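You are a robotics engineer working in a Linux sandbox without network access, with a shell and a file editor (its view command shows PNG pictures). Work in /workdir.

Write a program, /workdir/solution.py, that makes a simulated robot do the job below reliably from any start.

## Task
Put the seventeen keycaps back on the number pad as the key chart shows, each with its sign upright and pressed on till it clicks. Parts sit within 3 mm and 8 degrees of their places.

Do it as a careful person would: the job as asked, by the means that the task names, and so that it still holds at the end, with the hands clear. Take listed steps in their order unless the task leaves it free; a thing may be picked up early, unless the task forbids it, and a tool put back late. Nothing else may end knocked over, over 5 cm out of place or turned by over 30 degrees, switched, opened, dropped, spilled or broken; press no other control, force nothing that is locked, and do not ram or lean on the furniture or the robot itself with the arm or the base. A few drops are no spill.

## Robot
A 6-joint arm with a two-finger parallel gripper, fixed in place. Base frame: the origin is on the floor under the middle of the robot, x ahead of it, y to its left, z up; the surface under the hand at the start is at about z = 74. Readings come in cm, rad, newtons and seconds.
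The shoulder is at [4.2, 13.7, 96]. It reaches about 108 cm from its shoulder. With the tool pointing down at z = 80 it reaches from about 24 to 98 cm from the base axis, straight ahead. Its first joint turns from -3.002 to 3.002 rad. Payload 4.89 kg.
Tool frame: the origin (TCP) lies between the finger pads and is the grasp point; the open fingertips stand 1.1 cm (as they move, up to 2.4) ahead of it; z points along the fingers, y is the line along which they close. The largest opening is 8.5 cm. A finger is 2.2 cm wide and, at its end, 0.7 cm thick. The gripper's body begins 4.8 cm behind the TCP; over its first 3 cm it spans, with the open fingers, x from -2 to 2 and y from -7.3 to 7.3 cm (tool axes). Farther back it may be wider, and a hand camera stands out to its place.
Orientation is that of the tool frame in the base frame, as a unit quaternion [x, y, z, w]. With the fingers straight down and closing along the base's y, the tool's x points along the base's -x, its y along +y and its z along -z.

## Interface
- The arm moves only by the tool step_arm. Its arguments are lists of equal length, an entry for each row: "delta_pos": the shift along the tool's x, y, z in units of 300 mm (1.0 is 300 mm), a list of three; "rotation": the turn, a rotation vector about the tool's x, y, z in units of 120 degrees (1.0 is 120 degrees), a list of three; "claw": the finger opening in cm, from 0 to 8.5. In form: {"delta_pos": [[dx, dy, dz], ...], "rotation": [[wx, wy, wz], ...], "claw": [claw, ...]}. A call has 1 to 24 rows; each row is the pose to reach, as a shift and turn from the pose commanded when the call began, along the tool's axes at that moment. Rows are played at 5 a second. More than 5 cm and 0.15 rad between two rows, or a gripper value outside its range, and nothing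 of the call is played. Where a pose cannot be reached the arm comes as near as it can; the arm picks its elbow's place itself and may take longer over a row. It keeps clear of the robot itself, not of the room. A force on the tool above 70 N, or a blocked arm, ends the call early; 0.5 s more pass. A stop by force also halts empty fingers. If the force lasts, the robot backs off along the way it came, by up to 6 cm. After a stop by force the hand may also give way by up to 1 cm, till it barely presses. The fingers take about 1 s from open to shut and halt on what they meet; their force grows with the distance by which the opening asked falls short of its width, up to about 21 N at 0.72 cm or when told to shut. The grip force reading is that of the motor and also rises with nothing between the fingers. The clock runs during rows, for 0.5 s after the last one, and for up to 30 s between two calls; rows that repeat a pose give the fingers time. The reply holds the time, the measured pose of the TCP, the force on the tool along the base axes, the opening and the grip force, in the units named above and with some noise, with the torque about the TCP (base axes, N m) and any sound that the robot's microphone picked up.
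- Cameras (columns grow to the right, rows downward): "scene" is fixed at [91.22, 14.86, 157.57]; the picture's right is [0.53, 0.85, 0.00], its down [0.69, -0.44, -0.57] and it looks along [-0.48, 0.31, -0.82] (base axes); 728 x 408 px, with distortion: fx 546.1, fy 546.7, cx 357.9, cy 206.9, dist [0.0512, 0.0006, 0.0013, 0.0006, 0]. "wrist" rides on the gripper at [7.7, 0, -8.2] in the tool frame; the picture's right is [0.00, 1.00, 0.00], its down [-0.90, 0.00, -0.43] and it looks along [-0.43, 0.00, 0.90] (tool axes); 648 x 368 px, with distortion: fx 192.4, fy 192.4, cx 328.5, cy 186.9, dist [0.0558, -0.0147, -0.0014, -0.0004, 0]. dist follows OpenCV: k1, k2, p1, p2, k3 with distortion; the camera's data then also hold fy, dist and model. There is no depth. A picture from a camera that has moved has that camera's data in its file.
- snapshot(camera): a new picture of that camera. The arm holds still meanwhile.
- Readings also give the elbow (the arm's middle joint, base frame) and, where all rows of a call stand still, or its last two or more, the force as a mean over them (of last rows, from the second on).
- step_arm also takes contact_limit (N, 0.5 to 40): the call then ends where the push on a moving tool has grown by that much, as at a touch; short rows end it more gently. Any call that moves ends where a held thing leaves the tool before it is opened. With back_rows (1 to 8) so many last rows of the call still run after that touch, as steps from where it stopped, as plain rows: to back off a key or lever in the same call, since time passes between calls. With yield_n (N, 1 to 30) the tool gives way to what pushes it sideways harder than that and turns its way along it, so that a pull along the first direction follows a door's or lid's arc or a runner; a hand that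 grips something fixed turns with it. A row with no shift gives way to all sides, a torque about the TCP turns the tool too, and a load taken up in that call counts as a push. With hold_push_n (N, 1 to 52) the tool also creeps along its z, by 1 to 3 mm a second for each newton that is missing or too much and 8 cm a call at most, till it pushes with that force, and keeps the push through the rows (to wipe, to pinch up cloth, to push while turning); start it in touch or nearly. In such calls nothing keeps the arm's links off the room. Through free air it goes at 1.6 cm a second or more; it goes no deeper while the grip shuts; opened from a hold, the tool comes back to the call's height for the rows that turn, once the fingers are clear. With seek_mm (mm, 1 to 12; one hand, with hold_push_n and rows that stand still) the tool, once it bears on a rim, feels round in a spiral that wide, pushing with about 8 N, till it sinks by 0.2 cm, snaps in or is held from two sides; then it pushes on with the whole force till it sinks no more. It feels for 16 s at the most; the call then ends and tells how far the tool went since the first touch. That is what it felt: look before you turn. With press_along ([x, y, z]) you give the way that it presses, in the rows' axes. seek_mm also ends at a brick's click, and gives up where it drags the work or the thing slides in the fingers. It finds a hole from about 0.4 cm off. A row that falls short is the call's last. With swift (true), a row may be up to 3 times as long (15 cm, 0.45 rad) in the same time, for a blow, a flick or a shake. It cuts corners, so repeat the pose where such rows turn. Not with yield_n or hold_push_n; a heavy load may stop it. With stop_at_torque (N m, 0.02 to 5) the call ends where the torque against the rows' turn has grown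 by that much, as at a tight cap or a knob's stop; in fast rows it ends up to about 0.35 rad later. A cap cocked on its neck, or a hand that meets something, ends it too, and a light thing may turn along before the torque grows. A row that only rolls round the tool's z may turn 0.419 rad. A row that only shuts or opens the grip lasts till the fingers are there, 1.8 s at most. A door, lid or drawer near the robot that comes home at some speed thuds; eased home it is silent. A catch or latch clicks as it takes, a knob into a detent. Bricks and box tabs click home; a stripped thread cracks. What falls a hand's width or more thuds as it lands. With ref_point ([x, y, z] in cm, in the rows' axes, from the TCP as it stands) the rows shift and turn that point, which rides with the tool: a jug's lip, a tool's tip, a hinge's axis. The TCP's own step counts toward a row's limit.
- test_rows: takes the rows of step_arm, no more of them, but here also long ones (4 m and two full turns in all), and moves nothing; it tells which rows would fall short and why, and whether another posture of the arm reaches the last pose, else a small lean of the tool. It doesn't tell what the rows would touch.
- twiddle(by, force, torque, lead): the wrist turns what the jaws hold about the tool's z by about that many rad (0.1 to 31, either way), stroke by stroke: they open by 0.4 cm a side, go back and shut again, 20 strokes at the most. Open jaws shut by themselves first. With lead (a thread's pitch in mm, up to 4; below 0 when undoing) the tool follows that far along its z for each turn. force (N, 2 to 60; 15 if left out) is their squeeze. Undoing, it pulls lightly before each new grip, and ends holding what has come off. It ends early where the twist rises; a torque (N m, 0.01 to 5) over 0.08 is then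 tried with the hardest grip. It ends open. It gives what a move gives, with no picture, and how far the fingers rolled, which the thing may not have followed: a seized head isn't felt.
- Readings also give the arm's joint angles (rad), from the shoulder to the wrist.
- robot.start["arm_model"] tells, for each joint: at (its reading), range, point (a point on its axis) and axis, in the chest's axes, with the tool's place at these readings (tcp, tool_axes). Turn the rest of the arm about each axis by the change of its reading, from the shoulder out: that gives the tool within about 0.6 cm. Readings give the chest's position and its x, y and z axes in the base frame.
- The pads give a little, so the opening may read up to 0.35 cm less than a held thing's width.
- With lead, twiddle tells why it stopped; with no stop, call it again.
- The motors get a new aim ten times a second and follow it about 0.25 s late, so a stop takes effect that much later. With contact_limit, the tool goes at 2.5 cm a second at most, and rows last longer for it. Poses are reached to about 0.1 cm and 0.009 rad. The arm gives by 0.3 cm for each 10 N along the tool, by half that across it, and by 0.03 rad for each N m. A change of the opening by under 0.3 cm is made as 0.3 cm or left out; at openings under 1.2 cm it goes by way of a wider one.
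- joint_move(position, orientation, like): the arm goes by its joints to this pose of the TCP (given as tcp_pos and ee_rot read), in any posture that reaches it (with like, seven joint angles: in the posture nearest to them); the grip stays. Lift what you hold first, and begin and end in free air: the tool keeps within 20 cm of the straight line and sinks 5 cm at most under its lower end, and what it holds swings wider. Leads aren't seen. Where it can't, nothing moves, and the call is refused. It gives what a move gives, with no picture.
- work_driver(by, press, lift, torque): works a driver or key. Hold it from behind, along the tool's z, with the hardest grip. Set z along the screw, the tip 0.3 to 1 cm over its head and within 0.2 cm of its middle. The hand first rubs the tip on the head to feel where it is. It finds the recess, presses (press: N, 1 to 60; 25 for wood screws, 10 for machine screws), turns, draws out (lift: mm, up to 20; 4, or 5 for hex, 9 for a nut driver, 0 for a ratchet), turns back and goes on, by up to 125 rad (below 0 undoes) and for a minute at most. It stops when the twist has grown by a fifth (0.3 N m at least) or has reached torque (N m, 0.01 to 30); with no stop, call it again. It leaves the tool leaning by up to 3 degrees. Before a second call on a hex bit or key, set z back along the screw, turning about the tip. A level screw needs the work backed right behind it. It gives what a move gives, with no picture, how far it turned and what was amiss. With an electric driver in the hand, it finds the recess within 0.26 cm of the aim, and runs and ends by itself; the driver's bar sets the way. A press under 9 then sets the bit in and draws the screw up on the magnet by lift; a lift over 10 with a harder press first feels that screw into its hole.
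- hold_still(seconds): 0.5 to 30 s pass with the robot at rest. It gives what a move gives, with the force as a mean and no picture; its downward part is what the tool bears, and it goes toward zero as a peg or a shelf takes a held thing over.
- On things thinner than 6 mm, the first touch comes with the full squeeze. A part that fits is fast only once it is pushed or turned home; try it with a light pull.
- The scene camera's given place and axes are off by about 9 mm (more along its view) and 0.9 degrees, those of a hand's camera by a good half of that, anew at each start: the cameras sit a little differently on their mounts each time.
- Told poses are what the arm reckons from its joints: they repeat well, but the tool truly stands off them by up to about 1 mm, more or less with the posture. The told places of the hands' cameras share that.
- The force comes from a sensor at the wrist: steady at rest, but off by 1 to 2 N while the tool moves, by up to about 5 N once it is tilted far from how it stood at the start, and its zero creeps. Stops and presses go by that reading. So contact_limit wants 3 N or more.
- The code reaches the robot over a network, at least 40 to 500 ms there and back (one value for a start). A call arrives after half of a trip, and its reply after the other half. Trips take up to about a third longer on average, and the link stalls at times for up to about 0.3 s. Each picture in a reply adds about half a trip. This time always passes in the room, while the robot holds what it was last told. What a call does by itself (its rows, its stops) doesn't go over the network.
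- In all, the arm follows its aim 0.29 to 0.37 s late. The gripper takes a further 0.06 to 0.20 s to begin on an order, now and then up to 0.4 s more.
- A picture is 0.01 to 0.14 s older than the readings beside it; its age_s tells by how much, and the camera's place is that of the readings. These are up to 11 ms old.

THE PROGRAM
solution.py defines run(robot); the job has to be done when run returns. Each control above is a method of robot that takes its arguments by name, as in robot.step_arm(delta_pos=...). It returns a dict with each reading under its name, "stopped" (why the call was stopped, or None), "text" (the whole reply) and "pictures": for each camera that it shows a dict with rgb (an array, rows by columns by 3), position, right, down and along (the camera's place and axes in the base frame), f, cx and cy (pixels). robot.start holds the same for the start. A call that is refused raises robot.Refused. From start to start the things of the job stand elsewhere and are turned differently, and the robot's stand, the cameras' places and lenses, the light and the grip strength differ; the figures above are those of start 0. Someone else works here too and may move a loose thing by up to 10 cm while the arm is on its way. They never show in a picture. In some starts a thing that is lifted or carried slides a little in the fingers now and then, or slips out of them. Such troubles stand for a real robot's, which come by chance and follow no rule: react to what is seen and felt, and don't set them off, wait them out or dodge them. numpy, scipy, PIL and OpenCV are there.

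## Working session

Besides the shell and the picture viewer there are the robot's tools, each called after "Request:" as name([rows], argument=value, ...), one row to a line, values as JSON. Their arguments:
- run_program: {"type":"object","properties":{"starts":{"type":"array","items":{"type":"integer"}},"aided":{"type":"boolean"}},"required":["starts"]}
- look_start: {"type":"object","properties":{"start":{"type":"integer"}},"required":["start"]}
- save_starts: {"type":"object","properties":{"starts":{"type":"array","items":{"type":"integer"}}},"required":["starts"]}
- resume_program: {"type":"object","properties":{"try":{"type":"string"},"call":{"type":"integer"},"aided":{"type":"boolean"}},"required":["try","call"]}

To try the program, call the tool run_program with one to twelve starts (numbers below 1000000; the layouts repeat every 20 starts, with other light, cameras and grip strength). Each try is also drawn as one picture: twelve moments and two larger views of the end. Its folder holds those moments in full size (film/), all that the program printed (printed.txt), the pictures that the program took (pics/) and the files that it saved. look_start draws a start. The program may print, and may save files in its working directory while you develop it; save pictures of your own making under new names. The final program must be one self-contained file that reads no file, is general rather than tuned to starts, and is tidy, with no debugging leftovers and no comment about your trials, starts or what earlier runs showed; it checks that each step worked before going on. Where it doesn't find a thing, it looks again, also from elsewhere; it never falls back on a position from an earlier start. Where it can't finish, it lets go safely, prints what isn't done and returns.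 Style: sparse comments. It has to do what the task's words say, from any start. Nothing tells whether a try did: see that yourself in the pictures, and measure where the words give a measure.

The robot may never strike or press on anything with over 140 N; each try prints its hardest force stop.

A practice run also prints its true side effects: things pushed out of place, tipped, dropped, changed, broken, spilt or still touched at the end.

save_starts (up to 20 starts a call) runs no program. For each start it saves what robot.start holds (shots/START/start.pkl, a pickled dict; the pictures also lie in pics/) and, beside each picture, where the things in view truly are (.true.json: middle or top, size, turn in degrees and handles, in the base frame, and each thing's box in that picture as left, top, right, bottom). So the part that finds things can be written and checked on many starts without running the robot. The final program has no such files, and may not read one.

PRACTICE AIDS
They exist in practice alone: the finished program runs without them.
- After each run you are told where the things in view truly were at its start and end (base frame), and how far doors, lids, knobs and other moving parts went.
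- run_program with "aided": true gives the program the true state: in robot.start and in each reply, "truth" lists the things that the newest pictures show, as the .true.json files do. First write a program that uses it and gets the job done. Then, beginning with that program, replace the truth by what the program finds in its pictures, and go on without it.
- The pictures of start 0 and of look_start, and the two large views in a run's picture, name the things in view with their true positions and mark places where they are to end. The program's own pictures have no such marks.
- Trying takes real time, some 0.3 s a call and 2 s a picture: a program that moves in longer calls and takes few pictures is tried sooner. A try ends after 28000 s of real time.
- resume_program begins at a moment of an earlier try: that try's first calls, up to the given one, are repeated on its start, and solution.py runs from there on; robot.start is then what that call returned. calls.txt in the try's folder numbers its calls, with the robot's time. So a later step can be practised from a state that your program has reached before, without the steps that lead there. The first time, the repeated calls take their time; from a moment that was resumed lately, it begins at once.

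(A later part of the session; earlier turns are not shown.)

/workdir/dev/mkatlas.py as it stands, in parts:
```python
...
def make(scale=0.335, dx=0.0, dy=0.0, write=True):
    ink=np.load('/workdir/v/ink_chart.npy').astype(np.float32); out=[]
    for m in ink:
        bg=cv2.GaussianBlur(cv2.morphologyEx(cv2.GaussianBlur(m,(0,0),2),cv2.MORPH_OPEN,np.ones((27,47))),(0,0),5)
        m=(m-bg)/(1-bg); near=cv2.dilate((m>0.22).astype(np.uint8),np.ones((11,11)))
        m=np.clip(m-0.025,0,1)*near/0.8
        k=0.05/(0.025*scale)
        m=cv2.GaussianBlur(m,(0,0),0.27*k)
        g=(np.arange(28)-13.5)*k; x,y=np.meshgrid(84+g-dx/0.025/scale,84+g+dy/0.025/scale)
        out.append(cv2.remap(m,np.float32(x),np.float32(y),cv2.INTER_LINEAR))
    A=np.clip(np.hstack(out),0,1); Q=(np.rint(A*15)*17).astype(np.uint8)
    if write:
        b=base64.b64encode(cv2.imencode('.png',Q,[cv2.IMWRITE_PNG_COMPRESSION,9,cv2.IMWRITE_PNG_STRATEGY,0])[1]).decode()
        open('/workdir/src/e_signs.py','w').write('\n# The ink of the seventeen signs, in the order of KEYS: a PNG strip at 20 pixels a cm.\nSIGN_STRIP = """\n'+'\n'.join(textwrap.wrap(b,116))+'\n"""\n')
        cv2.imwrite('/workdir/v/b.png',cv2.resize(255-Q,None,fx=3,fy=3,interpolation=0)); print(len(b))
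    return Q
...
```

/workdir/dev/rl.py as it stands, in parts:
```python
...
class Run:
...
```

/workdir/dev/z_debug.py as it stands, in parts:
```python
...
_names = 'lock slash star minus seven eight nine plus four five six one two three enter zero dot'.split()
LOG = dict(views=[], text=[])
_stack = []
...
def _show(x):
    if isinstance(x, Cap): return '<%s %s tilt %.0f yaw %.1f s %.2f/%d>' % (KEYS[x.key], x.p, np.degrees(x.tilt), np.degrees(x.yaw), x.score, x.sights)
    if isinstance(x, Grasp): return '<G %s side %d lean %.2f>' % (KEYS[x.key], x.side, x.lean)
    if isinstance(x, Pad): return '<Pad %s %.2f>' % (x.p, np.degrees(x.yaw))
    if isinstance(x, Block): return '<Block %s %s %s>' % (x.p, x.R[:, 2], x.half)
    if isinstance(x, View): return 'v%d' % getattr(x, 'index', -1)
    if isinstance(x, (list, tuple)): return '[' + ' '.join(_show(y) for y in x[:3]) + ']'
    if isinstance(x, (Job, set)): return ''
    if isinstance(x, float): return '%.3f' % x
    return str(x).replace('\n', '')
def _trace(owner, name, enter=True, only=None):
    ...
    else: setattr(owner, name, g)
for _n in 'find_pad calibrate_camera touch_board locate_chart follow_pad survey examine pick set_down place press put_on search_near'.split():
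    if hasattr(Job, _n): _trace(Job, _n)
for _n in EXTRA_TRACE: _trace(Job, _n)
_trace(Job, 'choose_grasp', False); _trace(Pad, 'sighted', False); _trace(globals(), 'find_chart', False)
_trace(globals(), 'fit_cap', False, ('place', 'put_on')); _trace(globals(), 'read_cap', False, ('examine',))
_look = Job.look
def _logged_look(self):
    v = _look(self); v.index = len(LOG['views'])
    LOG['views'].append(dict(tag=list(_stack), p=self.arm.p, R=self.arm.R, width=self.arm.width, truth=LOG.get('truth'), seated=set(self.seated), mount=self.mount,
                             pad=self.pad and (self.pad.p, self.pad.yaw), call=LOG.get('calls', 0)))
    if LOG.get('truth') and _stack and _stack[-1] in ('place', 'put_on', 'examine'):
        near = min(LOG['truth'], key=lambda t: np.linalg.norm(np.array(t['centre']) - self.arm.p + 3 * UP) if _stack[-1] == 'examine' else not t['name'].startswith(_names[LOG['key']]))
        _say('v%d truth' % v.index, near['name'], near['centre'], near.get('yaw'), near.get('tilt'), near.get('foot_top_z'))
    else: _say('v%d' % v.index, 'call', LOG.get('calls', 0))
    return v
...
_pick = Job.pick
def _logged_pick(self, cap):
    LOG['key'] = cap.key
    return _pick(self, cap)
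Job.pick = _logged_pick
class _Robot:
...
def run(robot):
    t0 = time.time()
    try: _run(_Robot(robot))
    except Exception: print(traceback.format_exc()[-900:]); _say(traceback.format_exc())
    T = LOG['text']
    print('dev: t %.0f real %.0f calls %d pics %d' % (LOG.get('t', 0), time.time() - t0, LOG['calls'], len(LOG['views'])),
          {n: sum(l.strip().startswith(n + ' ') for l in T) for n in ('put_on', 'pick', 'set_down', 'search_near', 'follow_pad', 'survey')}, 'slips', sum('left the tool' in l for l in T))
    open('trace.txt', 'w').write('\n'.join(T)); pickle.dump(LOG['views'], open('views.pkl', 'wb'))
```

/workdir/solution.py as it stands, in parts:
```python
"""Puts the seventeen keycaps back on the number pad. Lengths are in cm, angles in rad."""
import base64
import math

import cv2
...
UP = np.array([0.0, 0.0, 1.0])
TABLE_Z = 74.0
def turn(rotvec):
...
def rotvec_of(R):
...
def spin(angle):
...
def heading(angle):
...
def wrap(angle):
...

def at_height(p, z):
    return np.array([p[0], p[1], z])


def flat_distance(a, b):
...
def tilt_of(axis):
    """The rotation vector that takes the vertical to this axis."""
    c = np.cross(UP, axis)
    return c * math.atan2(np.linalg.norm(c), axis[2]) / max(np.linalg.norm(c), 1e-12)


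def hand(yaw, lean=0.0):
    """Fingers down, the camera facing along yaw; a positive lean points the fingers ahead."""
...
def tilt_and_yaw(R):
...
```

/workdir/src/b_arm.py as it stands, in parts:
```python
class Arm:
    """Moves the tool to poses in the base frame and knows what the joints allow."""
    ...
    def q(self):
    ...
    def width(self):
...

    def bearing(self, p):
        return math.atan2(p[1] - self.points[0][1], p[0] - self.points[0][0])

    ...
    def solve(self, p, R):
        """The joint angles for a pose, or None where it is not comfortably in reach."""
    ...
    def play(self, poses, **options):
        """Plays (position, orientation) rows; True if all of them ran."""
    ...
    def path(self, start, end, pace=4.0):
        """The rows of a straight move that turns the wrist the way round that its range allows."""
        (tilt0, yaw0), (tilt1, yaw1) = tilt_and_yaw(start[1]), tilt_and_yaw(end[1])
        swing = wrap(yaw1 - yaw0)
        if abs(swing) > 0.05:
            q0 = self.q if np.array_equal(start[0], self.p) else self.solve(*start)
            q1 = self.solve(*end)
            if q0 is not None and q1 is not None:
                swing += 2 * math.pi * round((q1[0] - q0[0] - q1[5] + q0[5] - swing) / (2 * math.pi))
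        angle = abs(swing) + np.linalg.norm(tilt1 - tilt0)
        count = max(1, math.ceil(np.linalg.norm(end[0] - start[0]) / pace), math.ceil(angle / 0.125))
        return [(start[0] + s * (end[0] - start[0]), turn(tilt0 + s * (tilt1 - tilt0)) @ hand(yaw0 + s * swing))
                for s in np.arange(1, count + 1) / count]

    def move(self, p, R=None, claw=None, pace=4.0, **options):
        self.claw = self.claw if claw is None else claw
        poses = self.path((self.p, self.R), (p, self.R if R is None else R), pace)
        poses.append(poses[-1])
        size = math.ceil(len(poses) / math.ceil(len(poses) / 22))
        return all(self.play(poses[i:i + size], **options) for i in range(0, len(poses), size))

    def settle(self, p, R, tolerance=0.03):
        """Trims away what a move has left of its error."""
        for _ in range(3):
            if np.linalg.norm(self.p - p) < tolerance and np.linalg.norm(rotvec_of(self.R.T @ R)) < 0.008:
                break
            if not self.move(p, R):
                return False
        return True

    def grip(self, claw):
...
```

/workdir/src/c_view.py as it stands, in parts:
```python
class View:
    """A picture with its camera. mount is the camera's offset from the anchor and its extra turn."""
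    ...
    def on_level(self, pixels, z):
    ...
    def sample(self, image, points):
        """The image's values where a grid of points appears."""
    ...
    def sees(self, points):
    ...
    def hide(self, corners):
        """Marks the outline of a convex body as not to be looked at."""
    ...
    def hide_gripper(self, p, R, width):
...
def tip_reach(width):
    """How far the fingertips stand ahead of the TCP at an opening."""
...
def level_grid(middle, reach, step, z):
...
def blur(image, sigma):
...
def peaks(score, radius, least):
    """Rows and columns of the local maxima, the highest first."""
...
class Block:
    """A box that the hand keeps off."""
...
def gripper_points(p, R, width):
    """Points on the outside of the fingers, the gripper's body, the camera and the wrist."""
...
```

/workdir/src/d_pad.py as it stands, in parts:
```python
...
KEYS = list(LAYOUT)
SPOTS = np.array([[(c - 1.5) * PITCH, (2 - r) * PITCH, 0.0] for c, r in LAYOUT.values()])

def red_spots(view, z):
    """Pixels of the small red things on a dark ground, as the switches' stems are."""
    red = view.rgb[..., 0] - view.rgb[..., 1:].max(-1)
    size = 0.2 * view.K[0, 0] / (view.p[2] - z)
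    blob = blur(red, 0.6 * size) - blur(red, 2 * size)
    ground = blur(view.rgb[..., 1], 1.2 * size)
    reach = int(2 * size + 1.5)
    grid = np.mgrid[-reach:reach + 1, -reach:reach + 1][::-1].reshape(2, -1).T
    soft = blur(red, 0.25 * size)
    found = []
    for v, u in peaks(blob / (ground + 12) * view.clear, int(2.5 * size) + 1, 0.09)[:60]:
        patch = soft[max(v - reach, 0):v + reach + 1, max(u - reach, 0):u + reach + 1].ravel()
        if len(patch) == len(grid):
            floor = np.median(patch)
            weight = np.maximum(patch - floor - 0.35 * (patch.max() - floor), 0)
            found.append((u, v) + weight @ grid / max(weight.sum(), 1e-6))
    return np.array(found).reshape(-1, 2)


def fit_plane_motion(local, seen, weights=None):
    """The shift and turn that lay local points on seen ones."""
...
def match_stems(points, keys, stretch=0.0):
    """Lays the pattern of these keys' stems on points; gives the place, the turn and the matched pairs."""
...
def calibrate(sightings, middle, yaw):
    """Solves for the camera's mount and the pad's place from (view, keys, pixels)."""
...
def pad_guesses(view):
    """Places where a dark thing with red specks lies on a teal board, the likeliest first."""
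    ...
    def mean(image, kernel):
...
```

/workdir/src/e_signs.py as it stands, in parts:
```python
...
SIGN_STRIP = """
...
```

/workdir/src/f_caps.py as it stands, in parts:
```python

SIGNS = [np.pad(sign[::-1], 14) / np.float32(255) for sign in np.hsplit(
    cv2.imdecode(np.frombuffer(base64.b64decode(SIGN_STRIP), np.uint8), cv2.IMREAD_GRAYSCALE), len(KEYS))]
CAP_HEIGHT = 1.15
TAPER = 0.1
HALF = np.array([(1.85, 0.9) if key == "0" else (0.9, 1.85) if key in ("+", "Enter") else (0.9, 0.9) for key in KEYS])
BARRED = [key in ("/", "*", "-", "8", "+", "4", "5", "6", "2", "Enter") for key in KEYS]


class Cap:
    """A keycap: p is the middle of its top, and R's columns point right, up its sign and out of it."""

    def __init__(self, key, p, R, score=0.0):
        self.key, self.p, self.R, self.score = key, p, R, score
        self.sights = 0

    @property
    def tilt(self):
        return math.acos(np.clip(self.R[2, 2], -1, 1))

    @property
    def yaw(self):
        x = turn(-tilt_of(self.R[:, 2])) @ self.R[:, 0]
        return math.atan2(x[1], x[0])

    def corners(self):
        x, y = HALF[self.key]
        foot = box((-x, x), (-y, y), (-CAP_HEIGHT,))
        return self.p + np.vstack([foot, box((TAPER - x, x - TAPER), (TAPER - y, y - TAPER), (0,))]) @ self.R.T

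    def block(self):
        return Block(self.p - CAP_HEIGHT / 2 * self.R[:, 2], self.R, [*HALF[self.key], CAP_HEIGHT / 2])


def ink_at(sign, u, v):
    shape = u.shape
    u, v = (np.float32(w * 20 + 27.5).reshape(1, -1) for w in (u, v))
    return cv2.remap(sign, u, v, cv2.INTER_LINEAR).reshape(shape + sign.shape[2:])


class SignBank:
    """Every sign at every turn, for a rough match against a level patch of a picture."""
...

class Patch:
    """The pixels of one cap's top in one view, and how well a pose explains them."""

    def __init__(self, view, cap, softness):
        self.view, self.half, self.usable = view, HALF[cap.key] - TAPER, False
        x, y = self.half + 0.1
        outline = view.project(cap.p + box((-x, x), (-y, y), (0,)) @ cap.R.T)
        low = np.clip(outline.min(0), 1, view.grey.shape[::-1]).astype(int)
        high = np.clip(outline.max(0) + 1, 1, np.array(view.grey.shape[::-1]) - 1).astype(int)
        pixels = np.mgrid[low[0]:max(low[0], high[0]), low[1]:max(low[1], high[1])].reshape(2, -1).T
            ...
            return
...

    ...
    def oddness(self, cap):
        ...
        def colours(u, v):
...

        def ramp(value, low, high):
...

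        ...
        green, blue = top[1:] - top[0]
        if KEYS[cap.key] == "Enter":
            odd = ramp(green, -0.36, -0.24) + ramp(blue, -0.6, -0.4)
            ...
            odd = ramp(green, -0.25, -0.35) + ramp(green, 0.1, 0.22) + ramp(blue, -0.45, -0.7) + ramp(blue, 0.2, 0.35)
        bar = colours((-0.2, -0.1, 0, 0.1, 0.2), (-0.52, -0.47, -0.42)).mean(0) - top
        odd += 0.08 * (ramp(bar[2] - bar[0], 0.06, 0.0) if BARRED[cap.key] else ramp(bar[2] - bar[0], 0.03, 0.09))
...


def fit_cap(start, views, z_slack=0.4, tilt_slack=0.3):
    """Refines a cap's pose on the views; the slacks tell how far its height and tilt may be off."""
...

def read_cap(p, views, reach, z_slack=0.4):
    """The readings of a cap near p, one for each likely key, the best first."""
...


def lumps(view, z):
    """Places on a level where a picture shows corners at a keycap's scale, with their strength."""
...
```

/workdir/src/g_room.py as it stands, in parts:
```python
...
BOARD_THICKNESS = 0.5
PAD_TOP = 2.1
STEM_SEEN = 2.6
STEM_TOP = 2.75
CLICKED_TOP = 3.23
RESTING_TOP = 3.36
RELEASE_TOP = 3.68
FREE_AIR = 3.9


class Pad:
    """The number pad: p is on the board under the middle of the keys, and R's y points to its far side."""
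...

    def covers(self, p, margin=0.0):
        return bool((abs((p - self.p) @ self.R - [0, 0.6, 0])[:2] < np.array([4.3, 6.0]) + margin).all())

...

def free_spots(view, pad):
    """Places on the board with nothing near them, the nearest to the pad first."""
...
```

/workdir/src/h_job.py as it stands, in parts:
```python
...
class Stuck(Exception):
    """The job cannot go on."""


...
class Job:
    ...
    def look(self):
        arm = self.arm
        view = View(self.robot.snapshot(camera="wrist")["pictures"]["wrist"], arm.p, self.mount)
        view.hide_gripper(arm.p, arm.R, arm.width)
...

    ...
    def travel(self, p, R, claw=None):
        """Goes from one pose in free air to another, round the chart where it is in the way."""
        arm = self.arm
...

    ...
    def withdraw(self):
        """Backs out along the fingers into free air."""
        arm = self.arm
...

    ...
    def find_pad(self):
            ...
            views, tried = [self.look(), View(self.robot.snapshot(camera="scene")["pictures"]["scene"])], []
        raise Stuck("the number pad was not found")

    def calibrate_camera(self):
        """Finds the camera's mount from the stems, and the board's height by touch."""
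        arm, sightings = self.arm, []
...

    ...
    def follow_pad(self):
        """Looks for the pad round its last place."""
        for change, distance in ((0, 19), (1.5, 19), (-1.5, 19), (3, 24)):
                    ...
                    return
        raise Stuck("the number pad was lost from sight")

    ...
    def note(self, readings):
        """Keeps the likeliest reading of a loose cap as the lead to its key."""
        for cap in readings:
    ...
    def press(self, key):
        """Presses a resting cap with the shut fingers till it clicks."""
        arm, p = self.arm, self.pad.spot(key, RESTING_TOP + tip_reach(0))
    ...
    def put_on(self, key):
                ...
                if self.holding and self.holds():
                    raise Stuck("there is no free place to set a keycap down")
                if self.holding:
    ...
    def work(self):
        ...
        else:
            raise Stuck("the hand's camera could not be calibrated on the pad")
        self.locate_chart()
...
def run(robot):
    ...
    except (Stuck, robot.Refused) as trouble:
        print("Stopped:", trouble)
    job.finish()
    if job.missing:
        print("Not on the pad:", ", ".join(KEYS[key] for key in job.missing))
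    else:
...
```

View /workdir/v/a.png

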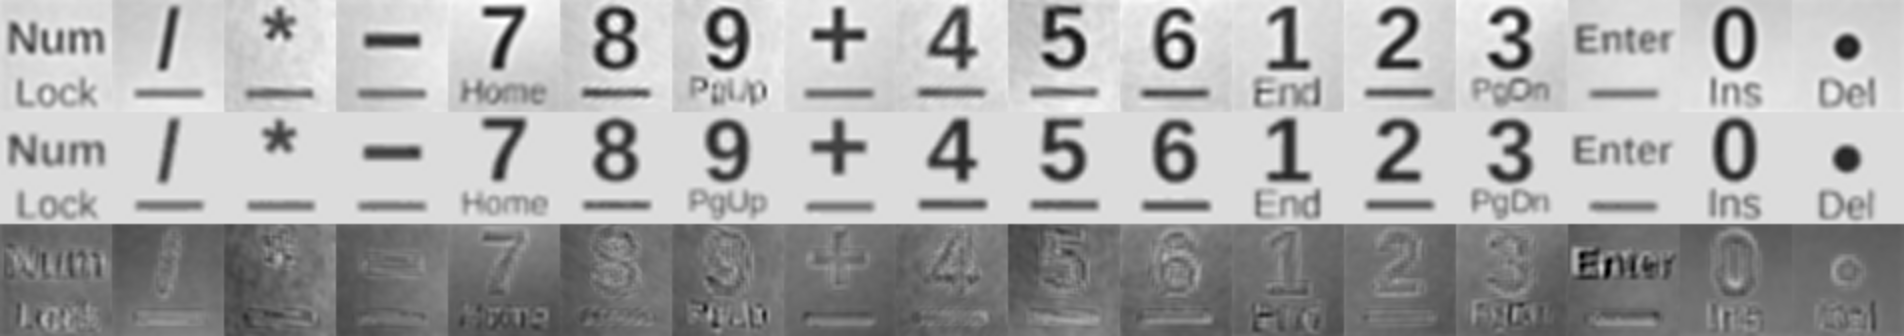

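```bash
cd /workdir; sed -i 's|    A=np.clip(np.hstack(out),0,1)|    out[14][:19]*=1.4\n    A=np.clip(np.hstack(out),0,1)|' dev/mkatlas.py; python3 dev/mkatlas.py 0.37 0.01 0.005
python3 - <<'E'
s=open('src/f_caps.py').read()
head='''
SIGNS = [np.pad(sign[::-1], 14) / np.float32(255) for sign in np.hsplit(
    cv2.imdecode(np.frombuffer(base64.b64decode(SIGN_STRIP), np.uint8), cv2.IMREAD_GRAYSCALE), len(KEYS))]
CAP_HEIGHT = 1.15
TAPER = 0.1
HALF = np.array([(1.85, 0.9) if key == "0" else (0.9, 1.85) if key in ("+", "Enter") else (0.9, 0.9) for key in KEYS])

# The undersides of a square and of a wide cap are read like two more keys, with the socket as their sign.
UNDERSIDES = [len(KEYS), len(KEYS) + 1]
SIGNS += [np.float32(np.clip((9 - abs(np.mgrid[:56, :56] - 27.5).max(0)) / 4.5, 0, 1))] * 2
FACE = np.vstack([HALF - TAPER, (0.9, 0.9), (1.85, 0.9)])
BARRED = [key in ("/", "*", "-", "8", "+", "4", "5", "6", "2", "Enter") for key in KEYS] + [False] * 2


class Cap:
    """A keycap: p is the middle of its top, and R's columns point right, up its sign and out of it."""

    def __init__(self, key, p, R, score=0.0):
        self.key, self.p, self.R, self.score = key, p, R, score
        self.sights = 0

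    @property
    def tilt(self):
        return math.acos(np.clip(self.R[2, 2], -1, 1))

    @property
    def yaw(self):
        x = turn(-tilt_of(self.R[:, 2])) @ self.R[:, 0]
        return math.atan2(x[1], x[0])

    @property
    def middle(self):
        return self.p - CAP_HEIGHT / 2 * self.R[:, 2]

    def outline(self):
        grid = box(np.linspace(-1, 1, 5), np.linspace(-1, 1, 5), (-1,))
        return self.p + np.vstack([grid * [*HALF[self.key], CAP_HEIGHT], grid * [*FACE[self.key], 0]]) @ self.R.T

    def block(self):
        return Block(self.middle, self.R, [*(HALF[self.key] - TAPER / 2), CAP_HEIGHT / 2])

    def turned_over(self, key):
        """The cap whose underside this is, taken to be the given key."""
        R = self.R @ np.diag([1.0, -1.0, -1.0]) @ spin(math.pi / 2 * (HALF[key][1] > 1))
        return Cap(key, self.p + CAP_HEIGHT * R[:, 2], R, self.score)


def ink_at(sign, u, v):
    shape = u.shape
    u, v = (np.float32(w * 20 + 27.5).reshape(1, -1) for w in (u, v))
    return cv2.remap(sign, u, v, cv2.INTER_LINEAR).reshape(shape + sign.shape[2:])


def planes_about(normal, tilts):
    """Orientations of a face that stands off this normal by the given angles."""
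    base = turn(tilt_of(unit(normal)))
    return [base @ turn(tilt * heading(a)) for tilt in tilts
            for a in np.linspace(0, 2 * math.pi, 1 if tilt == 0 else 8 if tilt < 0.7 else 12, endpoint=False)]


class SignBank:
    """Every sign at every turn, for a rough match against a flat patch of a picture."""

    TURNS = np.arange(36) * math.pi / 18

    def __init__(self):
        v, u = np.mgrid[-7:8, -7:8] / 10
        self.disc = np.hypot(u, v) < 0.73
        u, v = u[self.disc], v[self.disc]
        self.weight = np.float32(np.clip((0.85 - np.hypot(u, v)) / 0.3, 0, 1))
        self.trend = np.float32(np.linalg.qr(np.c_[u * 0 + 1, u, v, (u * u + v * v) ** 2] * self.weight[:, None])[0])
        self.bank = np.array([self.normalise(np.array([
            -ink_at(blur(sign, 1.3), u * math.cos(a) + v * math.sin(a), v * math.cos(a) - u * math.sin(a))
            for a in self.TURNS]), 0.0) for sign in SIGNS])

    def normalise(self, patches, noise):
        patches = patches * self.weight
        patches -= patches @ self.trend @ self.trend.T
        return patches / np.sqrt((patches ** 2).sum(1, keepdims=True) + np.float32(noise))

    def guesses(self, view, p, reach, planes, keys):
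        """The best rough poses near p, two for each sign, the best first."""
        level = level_grid((0, 0), round(reach, 1) + 0.7, 0.1, 0.0)
        planes = [R for R in planes if R[:, 2] @ unit(view.p - p) > 0.35]
        bank, tops, places, caps = self.bank[list(keys)].reshape(-1, self.disc.sum()), [], [], []
        for R in planes:
            grid = p + level @ R.T
            patch = np.log(view.sample(view.grey, grid) + 30)
            windows = np.lib.stride_tricks.sliding_window_view(patch, (15, 15))[..., self.disc]
            middles = grid[7:-7, 7:-7].reshape(-1, 3)
            scores = bank @ self.normalise(windows.reshape(len(middles), -1), 0.03).T * view.sees(middles)
            tops.append(scores.max(1).reshape(len(keys), -1))
            places.append(middles[scores.argmax(1)].reshape(len(keys), -1, 3))
        for i, key in enumerate(keys if planes else []):
            scores = np.array([top[i] for top in tops])
            for _ in range(2):
                plane, a = np.unravel_index(scores.argmax(), scores.shape)
                ray = places[plane][i, a] - view.p
                caps.append(Cap(key, view.p + ray * (p[2] - view.p[2]) / ray[2], planes[plane] @ spin(self.TURNS[a]), scores[plane, a]))
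                scores[:, abs(wrap(self.TURNS - self.TURNS[a])) < 0.8] = -1
        return sorted(caps, key=lambda cap: -cap.score)


BANK = SignBank()


'''
s=head+s[s.index('class Patch'):]
s=s.replace("view, HALF[cap.key] - TAPER, False","view, FACE[cap.key], False")
old=s[s.index('        if KEYS[cap.key] == "Enter":'):s.index('        bar = colours(')]
s=s.replace(old,'''        not_orange = ramp(green, -0.36, -0.24) + ramp(blue, -0.6, -0.4)
        not_pale = ramp(green, -0.25, -0.35) + ramp(green, 0.1, 0.22) + ramp(blue, -0.45, -0.7) + ramp(blue, 0.2, 0.35)
        odd = {KEYS.index("Enter"): not_orange, UNDERSIDES[1]: min(not_orange, not_pale)}.get(cap.key, not_pale)
''')
old=s[s.index('def read_cap'):s.index('def lumps')]
s=s.replace(old,'''def read_cap(p, views, reach, planes, keys=range(len(KEYS)), z_slack=0.4):
    """The readings of a cap near p, one for each likely key, the best first."""
    seeing = sorted((view for view in views if view.sees(p)), key=lambda view: -planes[0][:, 2] @ unit(view.p - p))[:2]
    guesses = [BANK.guesses(view, p, reach, planes, keys) for view in seeing]
    if not guesses:
        return []
    starts = [guess for guess in guesses[0][:8] if guess.score > 0.45]
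    for guess in starts if len(seeing) == 2 else []:
        for other in [other for other in guesses[1] if other.key == guess.key and other.score > 0.45]:
            rays = np.c_[guess.p - seeing[0].p, seeing[1].p - other.p]
            lengths, miss = np.linalg.lstsq(rays, seeing[1].p - seeing[0].p, rcond=None)[:2]
            if len(miss) and miss[0] < 0.06 and abs(lengths - 1).max() < 0.25 and other.R[:, 1] @ guess.R[:, 1] > 0:
                guess.p = seeing[0].p + lengths[0] * rays[:, 0]
                break
    if len(planes) > 9:
        starts += [mirrored(guess, seeing[0]) for guess in starts[:4]]
    fits = [fit_cap(start, views, z_slack) for start in starts]
    best = max(fits, key=lambda cap: cap.score * min(cap.sights, 2), default=None)
    if best and best.score > 0.5:
        likely = dict.fromkeys([best.key] + [guess.key for guess in guesses[0][:10]])
        fits += [fit_cap(Cap(key, best.p, best.R), views, z_slack) for key in likely]
    by_key = {cap.key: cap for cap in sorted(fits, key=lambda cap: cap.score) if cap.sights >= len(seeing)}
    return sorted(by_key.values(), key=lambda cap: -cap.score)


def mirrored(cap, view):
    """The other pose in which a small flat face looks the same from one side."""
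    ray = unit(view.p - cap.p)
    x, y = (axis - 2 * (axis @ ray) * ray for axis in cap.R.T[:2])
    return Cap(cap.key, cap.p, np.c_[x, y, np.cross(x, y)], cap.score)


''')
old=s[s.index('def lumps'):]
s=s.replace(old,'''def ground_under(view, z, step):
    """A grid on a level under the camera, and where the picture shows it well."""
    height = view.p[2] - z
    grid = level_grid(view.p + 0.8 * height * view.R[:, 2], min(1.35 * height, 32), step, z)
    return grid, np.uint8(view.sees(grid) & (np.linalg.norm(grid - view.p, axis=-1) < 1.75 * height))


def lumps(view, z):
    """Places on a level where a picture shows corners at a keycap's scale."""
    grid, seen = ground_under(view, z, 0.125)
    shade = blur(np.log(view.sample(view.grey, grid) + 25), 0.6)
    dx, dy = (slope * cv2.erode(seen, np.ones((5, 5))) for slope in np.gradient(shade))
    xx, xy, yy = blur(dx * dx, 5), blur(dx * dy, 5), blur(dy * dy, 5)
    corner = np.sqrt(np.maximum(xx + yy - np.hypot(xx - yy, 2 * xy), 0) / 2) * cv2.erode(seen, np.ones((9, 9)))
    return [grid[at] for at in peaks(np.float32(corner), 12, 0.012)]


def blobs(view, z):
    """Patches of a keycap's size and colour that stand out on nearly all sides, with their strength."""
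    grid, seen = ground_under(view, z, 0.25)
    colour = np.log(blur(view.sample(view.rgb, grid), 1.2) + 12)
    steps = [np.rint(10 * heading(a)[:2]).astype(int) for a in np.arange(12) * math.pi / 6]
    around = np.array([np.roll(colour, step, (0, 1)) for step in steps])
    contrast = np.sort(abs(around - colour).max(-1), 0)[2]
    green, blue = colour[..., 1] - colour[..., 0], colour[..., 2] - colour[..., 0]
    pale, orange = (abs(green + 0.07) < 0.2) & (abs(blue + 0.13) < 0.35), (green < -0.33) & (blue < green - 0.3)
    light = colour[..., 0] > np.median(around[..., 0], 0) - 0.3
    strength = blur(np.float32(np.minimum(contrast, 0.5) * (pale | orange) * light * cv2.erode(seen, np.ones((7, 7)))), 2)
    return [(strength[at], grid[at]) for at in peaks(strength, 8, 0.04)]
''')
open('src/f_caps.py','w').write(s)

s=open('src/a_head.py').read()
s=s.replace("import base64\n","import base64\nimport itertools\n").replace("def at_height","def unit(v):\n    return v / max(np.linalg.norm(v), 1e-9)\n\n\ndef at_height")
s=s.replace('''    c = np.cross(UP, axis)
    return c * math.atan2(np.linalg.norm(c), axis[2]) / max(np.linalg.norm(c), 1e-12)''','''    across = np.cross(UP, axis)
    return unit(across) * math.atan2(np.linalg.norm(across), axis[2])''')
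open('src/a_head.py','w').write(s)

s=open('src/b_arm.py').read()
old=s[s.index('    def move('):s.index('    def settle(')]
s=s.replace(old,'''    def follow(self, poses, **options):
        poses = poses + poses[-1:]
        size = math.ceil(len(poses) / math.ceil(len(poses) / 22))
        for i in range(0, len(poses), size):
            p, R = poses[i]
            astray = np.linalg.norm(p - self.p) > 4.9 or np.linalg.norm(rotvec_of(self.R.T @ R)) > 0.148
            if astray or not self.play(poses[i:i + size], **options):
                return False
        return True

    def move(self, p, R=None, claw=None, pace=4.0, **options):
        self.claw = self.claw if claw is None else claw
        return self.follow(self.path((self.p, self.R), (p, self.R if R is None else R), pace), **options)

''')
s=s.replace("tolerance=0.03","tolerance=0.05").replace("angle / 0.125","angle / 0.12")
open('src/b_arm.py','w').write(s)

s=open('src/g_room.py').read()
old=s[s.index('    def covers('):s.index('def free_spots')]
s=s.replace(old,'''    def covers(self, points, margin):
        return (abs((points - self.p) @ self.R - [0, 0.6, 0])[..., :2] < np.array([4.3, 6.0]) + margin).all(-1)

    def blocks(self, seated):
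        body = Block(self.p + self.R @ [0, 0.6, 0], self.R, [4.3, 6.0, PAD_TOP])
        return [body] + [self.cap(key).block() if key in seated else Block(self.spot(key, 0), self.R, [0.25, 0.25, STEM_TOP])
                         for key in range(len(KEYS))]

    def sighted(self, view, seated):
        """The pad as a view shows it near this place, the keys that agree with it and those that don't."""
        stems = np.vstack([stems_in(view, self.p[2] + STEM_SEEN)[0], np.full(3, 1e3)])
        points, in_view = {}, []
        for key in range(len(KEYS)):
            if key in seated:
                cap = fit_cap(self.cap(key), [view], 0.01, 0.02)
                visible, point, found = cap.sights, cap.p, cap.score > 0.55
            else:
                spot = self.spot(key, STEM_SEEN)
                sight_line = spot + np.outer((0.02, 0.04, 0.07), view.p - spot)
                visible = (view.sees(spot + box((-0.3, 0.3), (-0.3, 0.3), (0,))).all()
                           and all(self.cap(other).block().gap(sight_line) > 0.05 for other in seated))
                point = stems[np.linalg.norm(stems - spot, axis=1).argmin()]
                found = flat_distance(point, spot) < 0.7
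            in_view += [key] * bool(visible)
            if visible and found:
                points[key] = at_height(point, self.p[2])
        if len(points) < 3:
            return self, [], in_view
        keys, points, weights = list(points), np.array(list(points.values())), np.ones(len(points))
        for _ in range(4):
            p, yaw = fit_plane_motion(SPOTS[keys], points, weights)
            errors = np.linalg.norm(SPOTS[keys] @ spin(yaw).T + p - points, axis=1)
            weights = 1 / (1 + (errors / 0.08) ** 2)
        agreeing = [key for key, error in zip(keys, errors) if error < 0.25]
        return Pad(p, yaw), agreeing, [key for key in in_view if key not in agreeing]

    def sought(self, view, seated):
        """The pad wherever a view shows it best, or None."""
        match = match_stems(stems_in(view, self.p[2] + STEM_SEEN)[0], [key for key in range(len(KEYS)) if key not in seated])
        places = [self] + ([Pad(at_height(match[0], self.p[2]), match[1])] if match else [])
        if seated:
            for guess in BANK.guesses(view, self.p + CLICKED_TOP * UP, 13, [np.eye(3)], list(seated))[:8]:
                cap = fit_cap(guess, [view], 0.01, 0.02)
                places.append(Pad(at_height(cap.p - spin(cap.yaw) @ SPOTS[cap.key], self.p[2]), cap.yaw))
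        best = max((place.sighted(view, seated) for place in places), key=lambda result: len(result[1]))[0]
        pad, agreeing, others = best.sighted(view, seated)
        return pad if len(agreeing) >= max(6, len(others)) else None

    def is_at(self, other):
        return flat_distance(self.p, other.p) < 0.22 and abs(wrap(self.yaw - other.yaw)) < 0.035


def find_chart(views, pad):
    """The leaning plane behind the pad on which two views agree, as a block; None if there is none."""
    u, v = np.meshgrid(np.arange(-36, 36.1, 0.4), np.arange(1, 25, 0.4))
    details = [cv2.Sobel(blur(np.log(view.grey + 20), 1.2), -1, 1, 0) for view in views]

    def frame(x):
        return pad.p + x[0] * pad.R[:, 1], spin(pad.yaw + x[1]) @ turn([math.pi / 2 - x[2], 0, 0])

    def agreement(x):
        foot, R = frame(x)
        grid = foot + np.dstack([u, v, 0 * u]) @ R.T
        seen = views[0].sees(grid) & views[1].sees(grid)
        a, b = (view.sample(detail, grid) * seen for view, detail in zip(views, details))
        return a * b, (a * a + b * b) / 2

    def score(x):
        shared, total = agreement(x)
        return shared.sum() / (total.sum() + 1e-6)

    best = max(((ahead, yaw, 0.5) for ahead in np.arange(8, 30) for yaw in np.arange(-0.4, 0.41, 0.08)), key=score)
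    best = minimize(lambda x: -score(x), best, method="Nelder-Mead", options={
        "initial_simplex": np.array(best) + np.vstack([np.zeros(3), np.diag([0.5, 0.04, 0.04])]), "maxfev": 120}).x
    shared, total = (np.convolve(part.sum(0), np.ones(5), "same") for part in agreement(best))
    marked = u[0, (shared > 0.75 * total) & (total > 0.04 * total.max())]
    if score(best) < 0.4 or len(marked) < 20:
        return None
    foot, R = frame(best)
    return Block(foot + R @ [(marked[0] + marked[-1]) / 2, 13, -4], R, [(marked[-1] - marked[0]) / 2 + 2, 15, 4])


''')
s=s.replace("FREE_AIR = 3.9\n","FREE_AIR = 3.9\nLOOK_HEIGHT = 5.3\n")
open('src/g_room.py','w').write(s)

s=open('src/d_pad.py').read()
s=s.replace('''def red_spots(view, z):
    """Pixels of the small red things on a dark ground, as the switches' stems are."""''','''def stems_in(view, z):
    """The places at height z, and the pixels, of small red things on a dark ground."""''')
s=s.replace("    return np.array(found).reshape(-1, 2)\n","    pixels = np.array(found).reshape(-1, 2)\n    return view.on_level(pixels, z) if found else np.zeros((0, 3)), pixels\n")
open('src/d_pad.py','w').write(s)
E
cat > src/h_grasp.py <<'E'


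CAMERA = np.array([7.7, 0.0, -8.2])
GRIP_DEPTH = 0.4
TOUCH = 4.0
ON_ITS_SIDE = math.pi / 2 + math.atan2(TAPER, CAP_HEIGHT)


class Grasp:
    """A way to hold a cap by two of its walls.

    side picks the walls, lean tips the hand about the line of the fingers, bite is how far
    the fingers reach over the cap, and shift moves them along their width.
    """

    def __init__(self, key, side, lean=0.0, bite=GRIP_DEPTH, shift=0.0):
        self.key, self.lean, self.bite, self.shift = key, lean, bite, shift
        self.length, self.width = 2 * HALF[key][::-1 if side % 2 else 1]
        self.opening = self.width + 1.0
        self.fits_pad = lean == 0 and bite == GRIP_DEPTH and shift == 0
        self.turn = hand(side * math.pi / 2, lean)
        extent = (self.length - TAPER) / 2 * abs(math.sin(lean)) + CAP_HEIGHT / 2 * abs(math.cos(lean))
        self.offset = self.turn @ [shift, 0, bite - extent - tip_reach(self.width - 0.2)] - CAP_HEIGHT / 2 * UP

    def tool(self, cap):
        """The tool's pose that holds a cap so."""
        return cap.p + cap.R @ self.offset, cap.R @ self.turn

    def held(self, p, R):
        """The cap in a tool at this pose."""
        cap_R = R @ self.turn.T
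        return Cap(self.key, p - cap_R @ self.offset, cap_R)

    def outline(self, p, R):
        return np.vstack([gripper_points(p, R, self.width), self.held(p, R).outline()])

    def landing(self):
        """The hand's lean that sets the cap down best, and how many turns the cap then is from upright."""
        side = 1 + 0.7 * (self.length > 2)
        for pitch, turns in ((0, 0), (ON_ITS_SIDE, side), (-ON_ITS_SIDE, side), (math.pi, 2)):
            needed = wrap(self.lean - pitch)
            lean = float(np.clip(needed, -0.85, 0.55))
            R = hand(0, lean)
            drop = self.held(0 * UP, R).outline()[:, 2].min() - self.outline(0 * UP, R)[:, 2].min()
            if abs(needed - lean) < 0.27 and drop < 0.3:
                return lean, turns + abs(needed - lean) + drop
        return None, np.inf


def grasps_for(key):
    leans = (0, 0.25, 0.45, 0.65, 0.85, 1.1, 1.35, 1.6, 1.85, 2.1, 2.35, 2.6, 2.85, math.pi)
    yield from (Grasp(key, side) for side in range(4))
    for lean, sign, bite, shift, side in itertools.product(leans, (1, -1), (0.75, 0.5, 0.15), (0, 0.4, -0.4), range(4)):
        if sign > 0 or 0 < lean < math.pi:
            yield Grasp(key, side, sign * lean, bite, shift)
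E
cat > src/i_job.py <<'E'


class Stuck(Exception):
    """The job cannot go on."""


class Job:
    def __init__(self, robot):
        self.robot, self.arm = robot, Arm(robot)
        self.mount = self.pad = self.chart = self.holding = None
        self.seated, self.leads, self.tries = set(), {}, [0] * len(KEYS)
        self.failed_grasps, self.unread, self.duds = [], [], []

    @property
    def missing(self):
        return [key for key in range(len(KEYS)) if key not in self.seated]

    @property
    def unfound(self):
        return [key for key in self.missing if key not in self.leads]

    @property
    def far(self):
        """The heading of the pad's far side."""
        return self.pad.yaw + math.pi / 2

    # Looking and moving

    def look(self):
        arm = self.arm
        view = View(self.robot.snapshot(camera="wrist")["pictures"]["wrist"], arm.p, self.mount)
        view.hide_gripper(arm.p, arm.R, arm.width)
        if self.holding:
            view.hide(self.holding.held(arm.p, arm.R).outline())
        return view

    def chart_gap(self, p, R):
        return self.chart.gap(gripper_points(p, R, 3.0)) if self.chart else 9.0

    def allows(self, p, R):
        return self.chart_gap(p, R) > 1.0 and self.arm.solve(p, R) is not None

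    def raised(self, p, R, height=FREE_AIR, along=UP, least=0.0):
        """A position moved along a line till the hand and what it holds are this high over the board."""
        points = self.holding.outline(p, R) if self.holding else gripper_points(p, R, 3.0)
        return p + along * max(least, (self.pad.p[2] + height - points[:, 2].min()) / along[2])

    def travel(self, p, R, claw=None):
        """Goes from one pose in free air to another, round the chart where it is in the way."""
        arm = self.arm
        least = min(0.8, self.chart_gap(arm.p, arm.R) - 0.2, self.chart_gap(p, R) - 0.2)
        for detour in (0, 2, 4, 7, 11):
            away = detour * (UP - heading(self.far))
            stops = [(arm.p, arm.R)] + [(arm.p + away, arm.R), (p + away, R)] * bool(detour) + [(p, R)]
            if all(self.chart_gap(*pose) > least for leg in zip(stops, stops[1:]) for pose in arm.path(*leg)):
                break
        return all(arm.move(*stop, claw=claw) for stop in stops[1:]) and np.linalg.norm(arm.p - p) < 0.5

    def look_from(self, target, offset, yaw=None):
        """A view of a place from about this offset, with the hand as near this yaw as can be; else None."""
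        yaw = tilt_and_yaw(self.arm.R)[1] if yaw is None else yaw
        inward = unit(at_height(self.pad.p - 10 * heading(self.far) - target, 0))
        options = itertools.product((0, 4, 8, 13), (0, 0.3, 0.6), np.arange(-5, 7) * math.pi / 6)
        for shift, lean, change in sorted(options, key=lambda o: 0.8 * o[0] + 4 * o[1] + abs(o[2])):
            R = hand(yaw + change, lean)
            p = self.raised(target + offset + shift * inward - R @ CAMERA, R, LOOK_HEIGHT)
            x, y, z = (target - p) @ R - CAMERA
            if -0.42 * z < x < 0.1 * z and abs(y) < 1.15 * z and self.allows(p, R) and self.travel(p, R):
                return self.look()
        return None

    def withdraw(self, height=FREE_AIR):
        """Backs out along the fingers into free air."""
        arm = self.arm
        p = self.raised(arm.p, arm.R, height, -arm.R[:, 2], 0.5)
        for _ in range(3):
            arm.move(p, pace=1.5)
            if arm.p[2] > p[2] - 0.2:
                return

    # Getting to know the place

    def find_pad(self):
        arm = self.arm
        views = [View(picture) for picture in self.robot.start["pictures"].values()]
        high = max(arm.p[2], TABLE_Z + 30)
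        home = at_height(arm.p, high)
        for glance in range(7):
            guesses, tried = sorted((guess for view in views for guess in pad_guesses(view)), key=lambda guess: -guess[0]), []
            while guesses and len(tried) < 3:
                place = guesses.pop(0)[1]
                R = hand(arm.bearing(place) + 0.4 * glance)
                p = at_height(place - 4 * R[:, 0], TABLE_Z + 15)
                if any(flat_distance(place, other) < 3 for other in tried) or arm.solve(p, R) is None:
                    continue
                tried.append(place)
                arm.move(at_height(arm.p, high), claw=0.0)
                arm.move(at_height(p, high), R)
                arm.move(p, R, contact_limit=TOUCH)
                view = self.look()
                match = match_stems(stems_in(view, TABLE_Z + BOARD_THICKNESS + STEM_SEEN)[0], range(len(KEYS)), 0.15)
                if match:
                    self.pad = Pad(match[0] - STEM_SEEN * UP, match[1])
                    return
                guesses = pad_guesses(view)[:1] + guesses
            arm.move(at_height(arm.p, high))
            arm.move(home, hand(arm.bearing(home) + (-1) ** glance * 0.8 * ((glance + 1) // 2), 0.3))
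            views = [self.look(), View(self.robot.snapshot(camera="scene")["pictures"]["scene"])]
        raise Stuck("the number pad was not found")

    def calibrate_camera(self):
        """Finds the camera's mount from the stems, and the board's height by touch."""
        sightings = []
        for change, ahead, aside, height in ((0, 3, -7, 8.5), (0, 3, 7, 8.5), (0, -2, 0, 7.5),
                                             (-1.4, 3, 0, 7.5), (1.4, 3, 0, 7.5), (2.8, 2, 0, 7.5)):
            yaw = self.far + change
            p = self.pad.p + ahead * heading(yaw) + aside * self.pad.R[:, 0] + height * UP
            R = next((hand(yaw + extra) for extra in (0, 0.4) if self.allows(p, hand(yaw + extra))), None)
            if R is None or not self.travel(p, R, 8.5):
                continue
            view = self.look()
            points, pixels = stems_in(view, self.pad.p[2] + STEM_SEEN)
            match = match_stems(points, range(len(KEYS)), 0.15)
            if match:
                sightings.append((view, match[2], pixels[match[3]]))
        for touched in (False, True) if len(sightings) >= 5 else ():
            self.mount, middle, yaw, error = calibrate(sightings, self.pad.p + STEM_SEEN * UP, self.pad.yaw)
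            if error > 0.35:
                break
            self.pad = Pad(middle - STEM_SEEN * UP, yaw)
            if touched:
                return True
            self.pad = Pad(at_height(middle, self.touch_board()), yaw)
        self.mount = None
        return False

    def spots_on_board(self):
        self.arm.claw = self.arm.claw if self.holding else 0.0
        view = self.look_from(self.pad.p - 3 * heading(self.far), 21 * UP, self.far)
        return free_spots(view, self.pad) if view else []

    def touch_board(self):
        arm, R = self.arm, hand(self.far)
        for spot in self.spots_on_board()[:3]:
            p = spot + tip_reach(0) * UP
            if self.allows(p, R) and self.travel(self.raised(p, R), R):
                arm.move(p + 1.6 * UP, R, contact_limit=TOUCH)
                felt = not arm.move(p - 1.5 * UP, R, pace=0.2, contact_limit=TOUCH)
                arm.move(arm.p - 0.2 * UP)
                z = arm.p[2] - tip_reach(0)
                self.withdraw()
                if felt and abs(z - spot[2]) < 1.0:
                    return z
        return self.pad.p[2]

    def locate_chart(self):
        pad, views = self.pad, []
        for lean in (0.95, 0.6):
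            R = hand(self.far, lean)
            places = [pad.p + pad.R @ [aside, 0, 24 * lean] for aside in (4, -4)]
            if all(self.allows(p, R) for p in places):
                self.travel(pad.p + 14 * UP, hand(self.far), 0.0)
                views = [self.look() for p in places if self.travel(p, R)]
                break
        assumed = Block(pad.p + pad.R @ [0, 16.5, 0], pad.R @ turn([1.05, 0, 0]), [24, 28, 0.5])
        self.chart = len(views) == 2 and find_chart(views, pad) or assumed

    def follow_pad(self):
        """Looks for the pad round its last place."""
        for change, distance in ((0, 19), (1.5, 19), (-1.5, 19), (3, 24)):
            view = self.look_from(self.pad.p + STEM_SEEN * UP, distance * UP, self.far + change)
            pad = view and self.pad.sought(view, self.seated)
            view = pad and self.look_from(pad.p + STEM_SEEN * UP, 13 * UP)
            pad = view and pad.sought(view, self.seated)
            if pad:
                self.pad = self.pad if pad.is_at(self.pad) else pad
                return
        raise Stuck("the number pad was lost from sight")

    def pad_stays(self, view):
        pad, agreeing, others = self.pad.sighted(view, self.seated)
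        if len(others) > 0.2 * len(agreeing) + 1:
            pad = self.pad.sought(view, self.seated)
        return pad is not None and (pad.is_at(self.pad) or len(agreeing) < 5 and not others)

    # Finding the caps

    def note(self, readings):
        """Keeps the likeliest reading of a loose cap as the lead to its key."""
        for cap in readings:
            rivals = [lead for lead in self.leads.values() if lead.key == cap.key or flat_distance(lead.p, cap.p) < 1.5]
            if cap.score < max(0.65, readings[0].score - 0.05):
                return
            if cap.key not in self.seated and all(cap.score > lead.score for lead in rivals):
                for lead in rivals:
                    del self.leads[lead.key]
                self.leads[cap.key] = cap
                return

    def scan(self, view):
        """Notes the upright caps in a view, and whatever else might be a cap."""
        z, read = self.pad.p[2] + CAP_HEIGHT - 0.15, []

        def on_chart(p):
            return self.chart.gap(p + np.outer(np.linspace(0, 0.8, 20), view.p - p)) < 0.3

        for p in lumps(view, z):
            if self.pad.covers(p, 0.5) or on_chart(p) or any(flat_distance(p, cap.p) < 2.2 for cap in read):
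                continue
            readings = read_cap(p, [view], 1.9, planes_about(UP, (0, 0.4)), z_slack=0.05)
            read += [cap for cap in readings[:1] if cap.score > 0.88]
            for cap in readings:
                cap.score -= 0.004 * flat_distance(cap.p, view.p)
            self.note(readings)
        self.unread += [blob for blob in blobs(view, z + 0.2) if not self.pad.covers(blob[1], 0) and not on_chart(blob[1])
                        and not self.pad.covers(view.p + (blob[1] - view.p) * 0.88, 0)]

    def scan_pad(self):
        """Notes where something lies on the pad that is not a seated cap."""
        view = self.look_from(self.pad.p + STEM_SEEN * UP, 14 * UP)
        if view and not self.pad_stays(view):
            self.follow_pad()
            view = self.look()
        if view:
            covered = [self.pad.spot(key, CLICKED_TOP + (key in self.seated)) for key in self.pad.sighted(view, self.seated)[2]]
            for p in covered:
                self.unread.append((0.5, np.mean([other for other in covered if flat_distance(p, other) < 2.9], 0)))
            for strength, p in blobs(view, self.pad.p[2] + CLICKED_TOP):
                if self.pad.covers(p, 0) and all(self.pad.cap(key).block().gap(p[None]) > 0.3 for key in self.seated):
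                    self.unread.append((strength, p))

    def read_unread(self, near, count):
        """Has a closer look at the likeliest things that showed no sign from above."""
        things, self.unread, visited = self.unread, [], []
        for _, p in sorted(things, key=lambda thing: 0.006 * flat_distance(thing[1], near) - thing[0]):
            known = visited + self.duds + [lead.middle for lead in self.leads.values()]
            if self.unfound and len(visited) < count and all(flat_distance(p, other) > 1.9 for other in known):
                visited.append(p)
                cap = self.circle(p)
                if cap:
                    self.leads[cap.key] = cap
                elif not self.pad.covers(p, 1):
                    self.duds.append(p)

    def search_near(self, place):
        """Looks round the place where a cap was lost."""
        self.arm.claw, self.unread = 0.0, []
        for change in (0, 2.6):
            view = self.look_from(at_height(place, self.pad.p[2] + 1), 18 * UP, tilt_and_yaw(self.arm.R)[1] + change)
            if view and self.unfound:
                self.scan(view)
            if not self.unfound:
                return
        if self.pad.covers(place, 6):
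            self.scan_pad()
        self.read_unread(place, 2)

    def survey(self, sweep):
        """Looks over the table round the pad, farther out and from other sides in later sweeps."""
        self.arm.claw, self.unread = 0.0, []
        if sweep:
            self.scan_pad()
        columns, rows = ((-24, 0, 24), (-20, -7, 6)) if sweep % 2 == 0 else ((-38, -13, 13, 38), (-30, -14, 0, 13))
        for i, y in enumerate(rows):
            for x in columns[::-1 if i % 2 else 1]:
                view = self.look_from(self.pad.p + self.pad.R @ [x, y, 1], 19 * UP, self.far + 1.3 * (sweep // 2))
                if view:
                    self.scan(view)
                if sweep and not self.unfound:
                    return
        if sweep:
            self.read_unread(self.pad.p, 4)

    def accepted(self, readings, views, margin, key=None):
        """The loose cap that readings from several sides leave no doubt about, or None."""
        loose = [cap for cap in readings if cap.key not in self.seated]
        if not loose or loose[0].sights < 2 or loose[0].score < max(0.64, readings[0].score - 0.04):
            return None
        if len(loose) > 1 and loose[0].score < loose[1].score + margin:
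            return None
        cap = fit_cap(loose[0], views)
        if cap.key in UNDERSIDES:
            alike = [other for other in [key] + self.unfound if other is not None and (HALF[other].max() > 1) == (FACE[cap.key][0] > 1)]
            cap = cap.turned_over(alike[0]) if alike else None
        if cap is None or not -1.0 < cap.outline()[:, 2].min() - self.pad.p[2] < 3.9:
            return None
        levels = self.pad.p[2] + CAP_HEIGHT + np.array([0, -BOARD_THICKNESS, CLICKED_TOP])
        level = levels[abs(levels - cap.p[2]).argmin()]
        if cap.tilt > 0.18 or abs(level - cap.p[2]) > 0.2:
            return cap
        flat = fit_cap(Cap(cap.key, at_height(cap.p, level), spin(cap.yaw)), views, 0.04, 0.001)
        return Cap(cap.key, flat.p, spin(flat.yaw), cap.score)

    def circle(self, place, start=None, key=None):
        """Goes round a thing till its sign or its socket has been read from two sides."""
        start = self.far + math.pi if start is None else start
        self.arm.claw, views = 0.0, []
        for step in range(9):
            view = self.look_from(place, 14 * UP + 12 * heading(start + 0.72 * (step - 0.5)))
            views += [view] * bool(view)
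            if view and len(views) > 1:
                facing = sum(unit(view.p - place) for view in views[-2:])
                readings = read_cap(place, views[-2:], 2.4, planes_about(facing, (0, 0.5, 0.9)), self.missing + UNDERSIDES, 1.0)
                cap = self.accepted(readings, views[-2:], 0.0, key)
                if cap:
                    return cap
        return None

    def examine(self, lead):
        """Reads a cap from close by, if it can be last from above its grasp; None if there is no loose cap."""
        if lead.tilt > 0.7:
            normal = lead.R[:, 2]
            return self.circle(lead.middle, math.atan2(normal[1], normal[0]), lead.key)
        level = Cap(lead.key, lead.p, spin(lead.yaw))
        grasp = self.choose_grasp(level)
        yaw = tilt_and_yaw(grasp.tool(level)[1])[1] if grasp else self.arm.bearing(lead.p)
        self.arm.claw = grasp.opening if grasp else 3.0
        views = [self.look_from(lead.p, 14 * UP + 4 * heading(yaw + math.pi / 2), yaw)]
        if grasp and grasp.fits_pad and lead.tilt < 0.25 and self.travel(*self.hover(level, grasp)):
            views.append(self.look())
        for change in (-1.6, 3.1, 0.4, None):
            views = [view for view in views if view]
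            readings = read_cap(lead.p, views, 1.3, planes_about(UP, (0, 0.4))) if len(views) > 1 else []
            cap = self.accepted(readings, views, 0.04 if change else 0.0)
            if cap or change is None or len(views) > 2 and (not readings or readings[0].score < 0.5):
                return cap
            views.append(self.look_from(lead.p, 14 * UP + 5 * heading(yaw + change)))

    # Handling the caps

    def hover(self, cap, grasp):
        p, R = grasp.tool(cap)
        return self.raised(p, R, FREE_AIR, -R[:, 2], 2.5), R

    def choose_grasp(self, cap):
        """The grasp that has room and brings the cap nearest to the pad; None if none can be reached."""
        blocks = [lead.block() for lead in self.leads.values() if lead.key != cap.key and 1 < flat_distance(lead.p, cap.p) < 9]
        blocks += self.pad.blocks(self.seated) if self.pad.covers(cap.p, 9) else []
        floor = self.pad.p[2] - BOARD_THICKNESS * (cap.outline()[:, 2].min() < self.pad.p[2] - 0.25)
        best, best_cost = None, np.inf
        for grasp in grasps_for(cap.key):
            p, R = grasp.tool(cap)
            direct = grasp.fits_pad and cap.tilt < 1e-3
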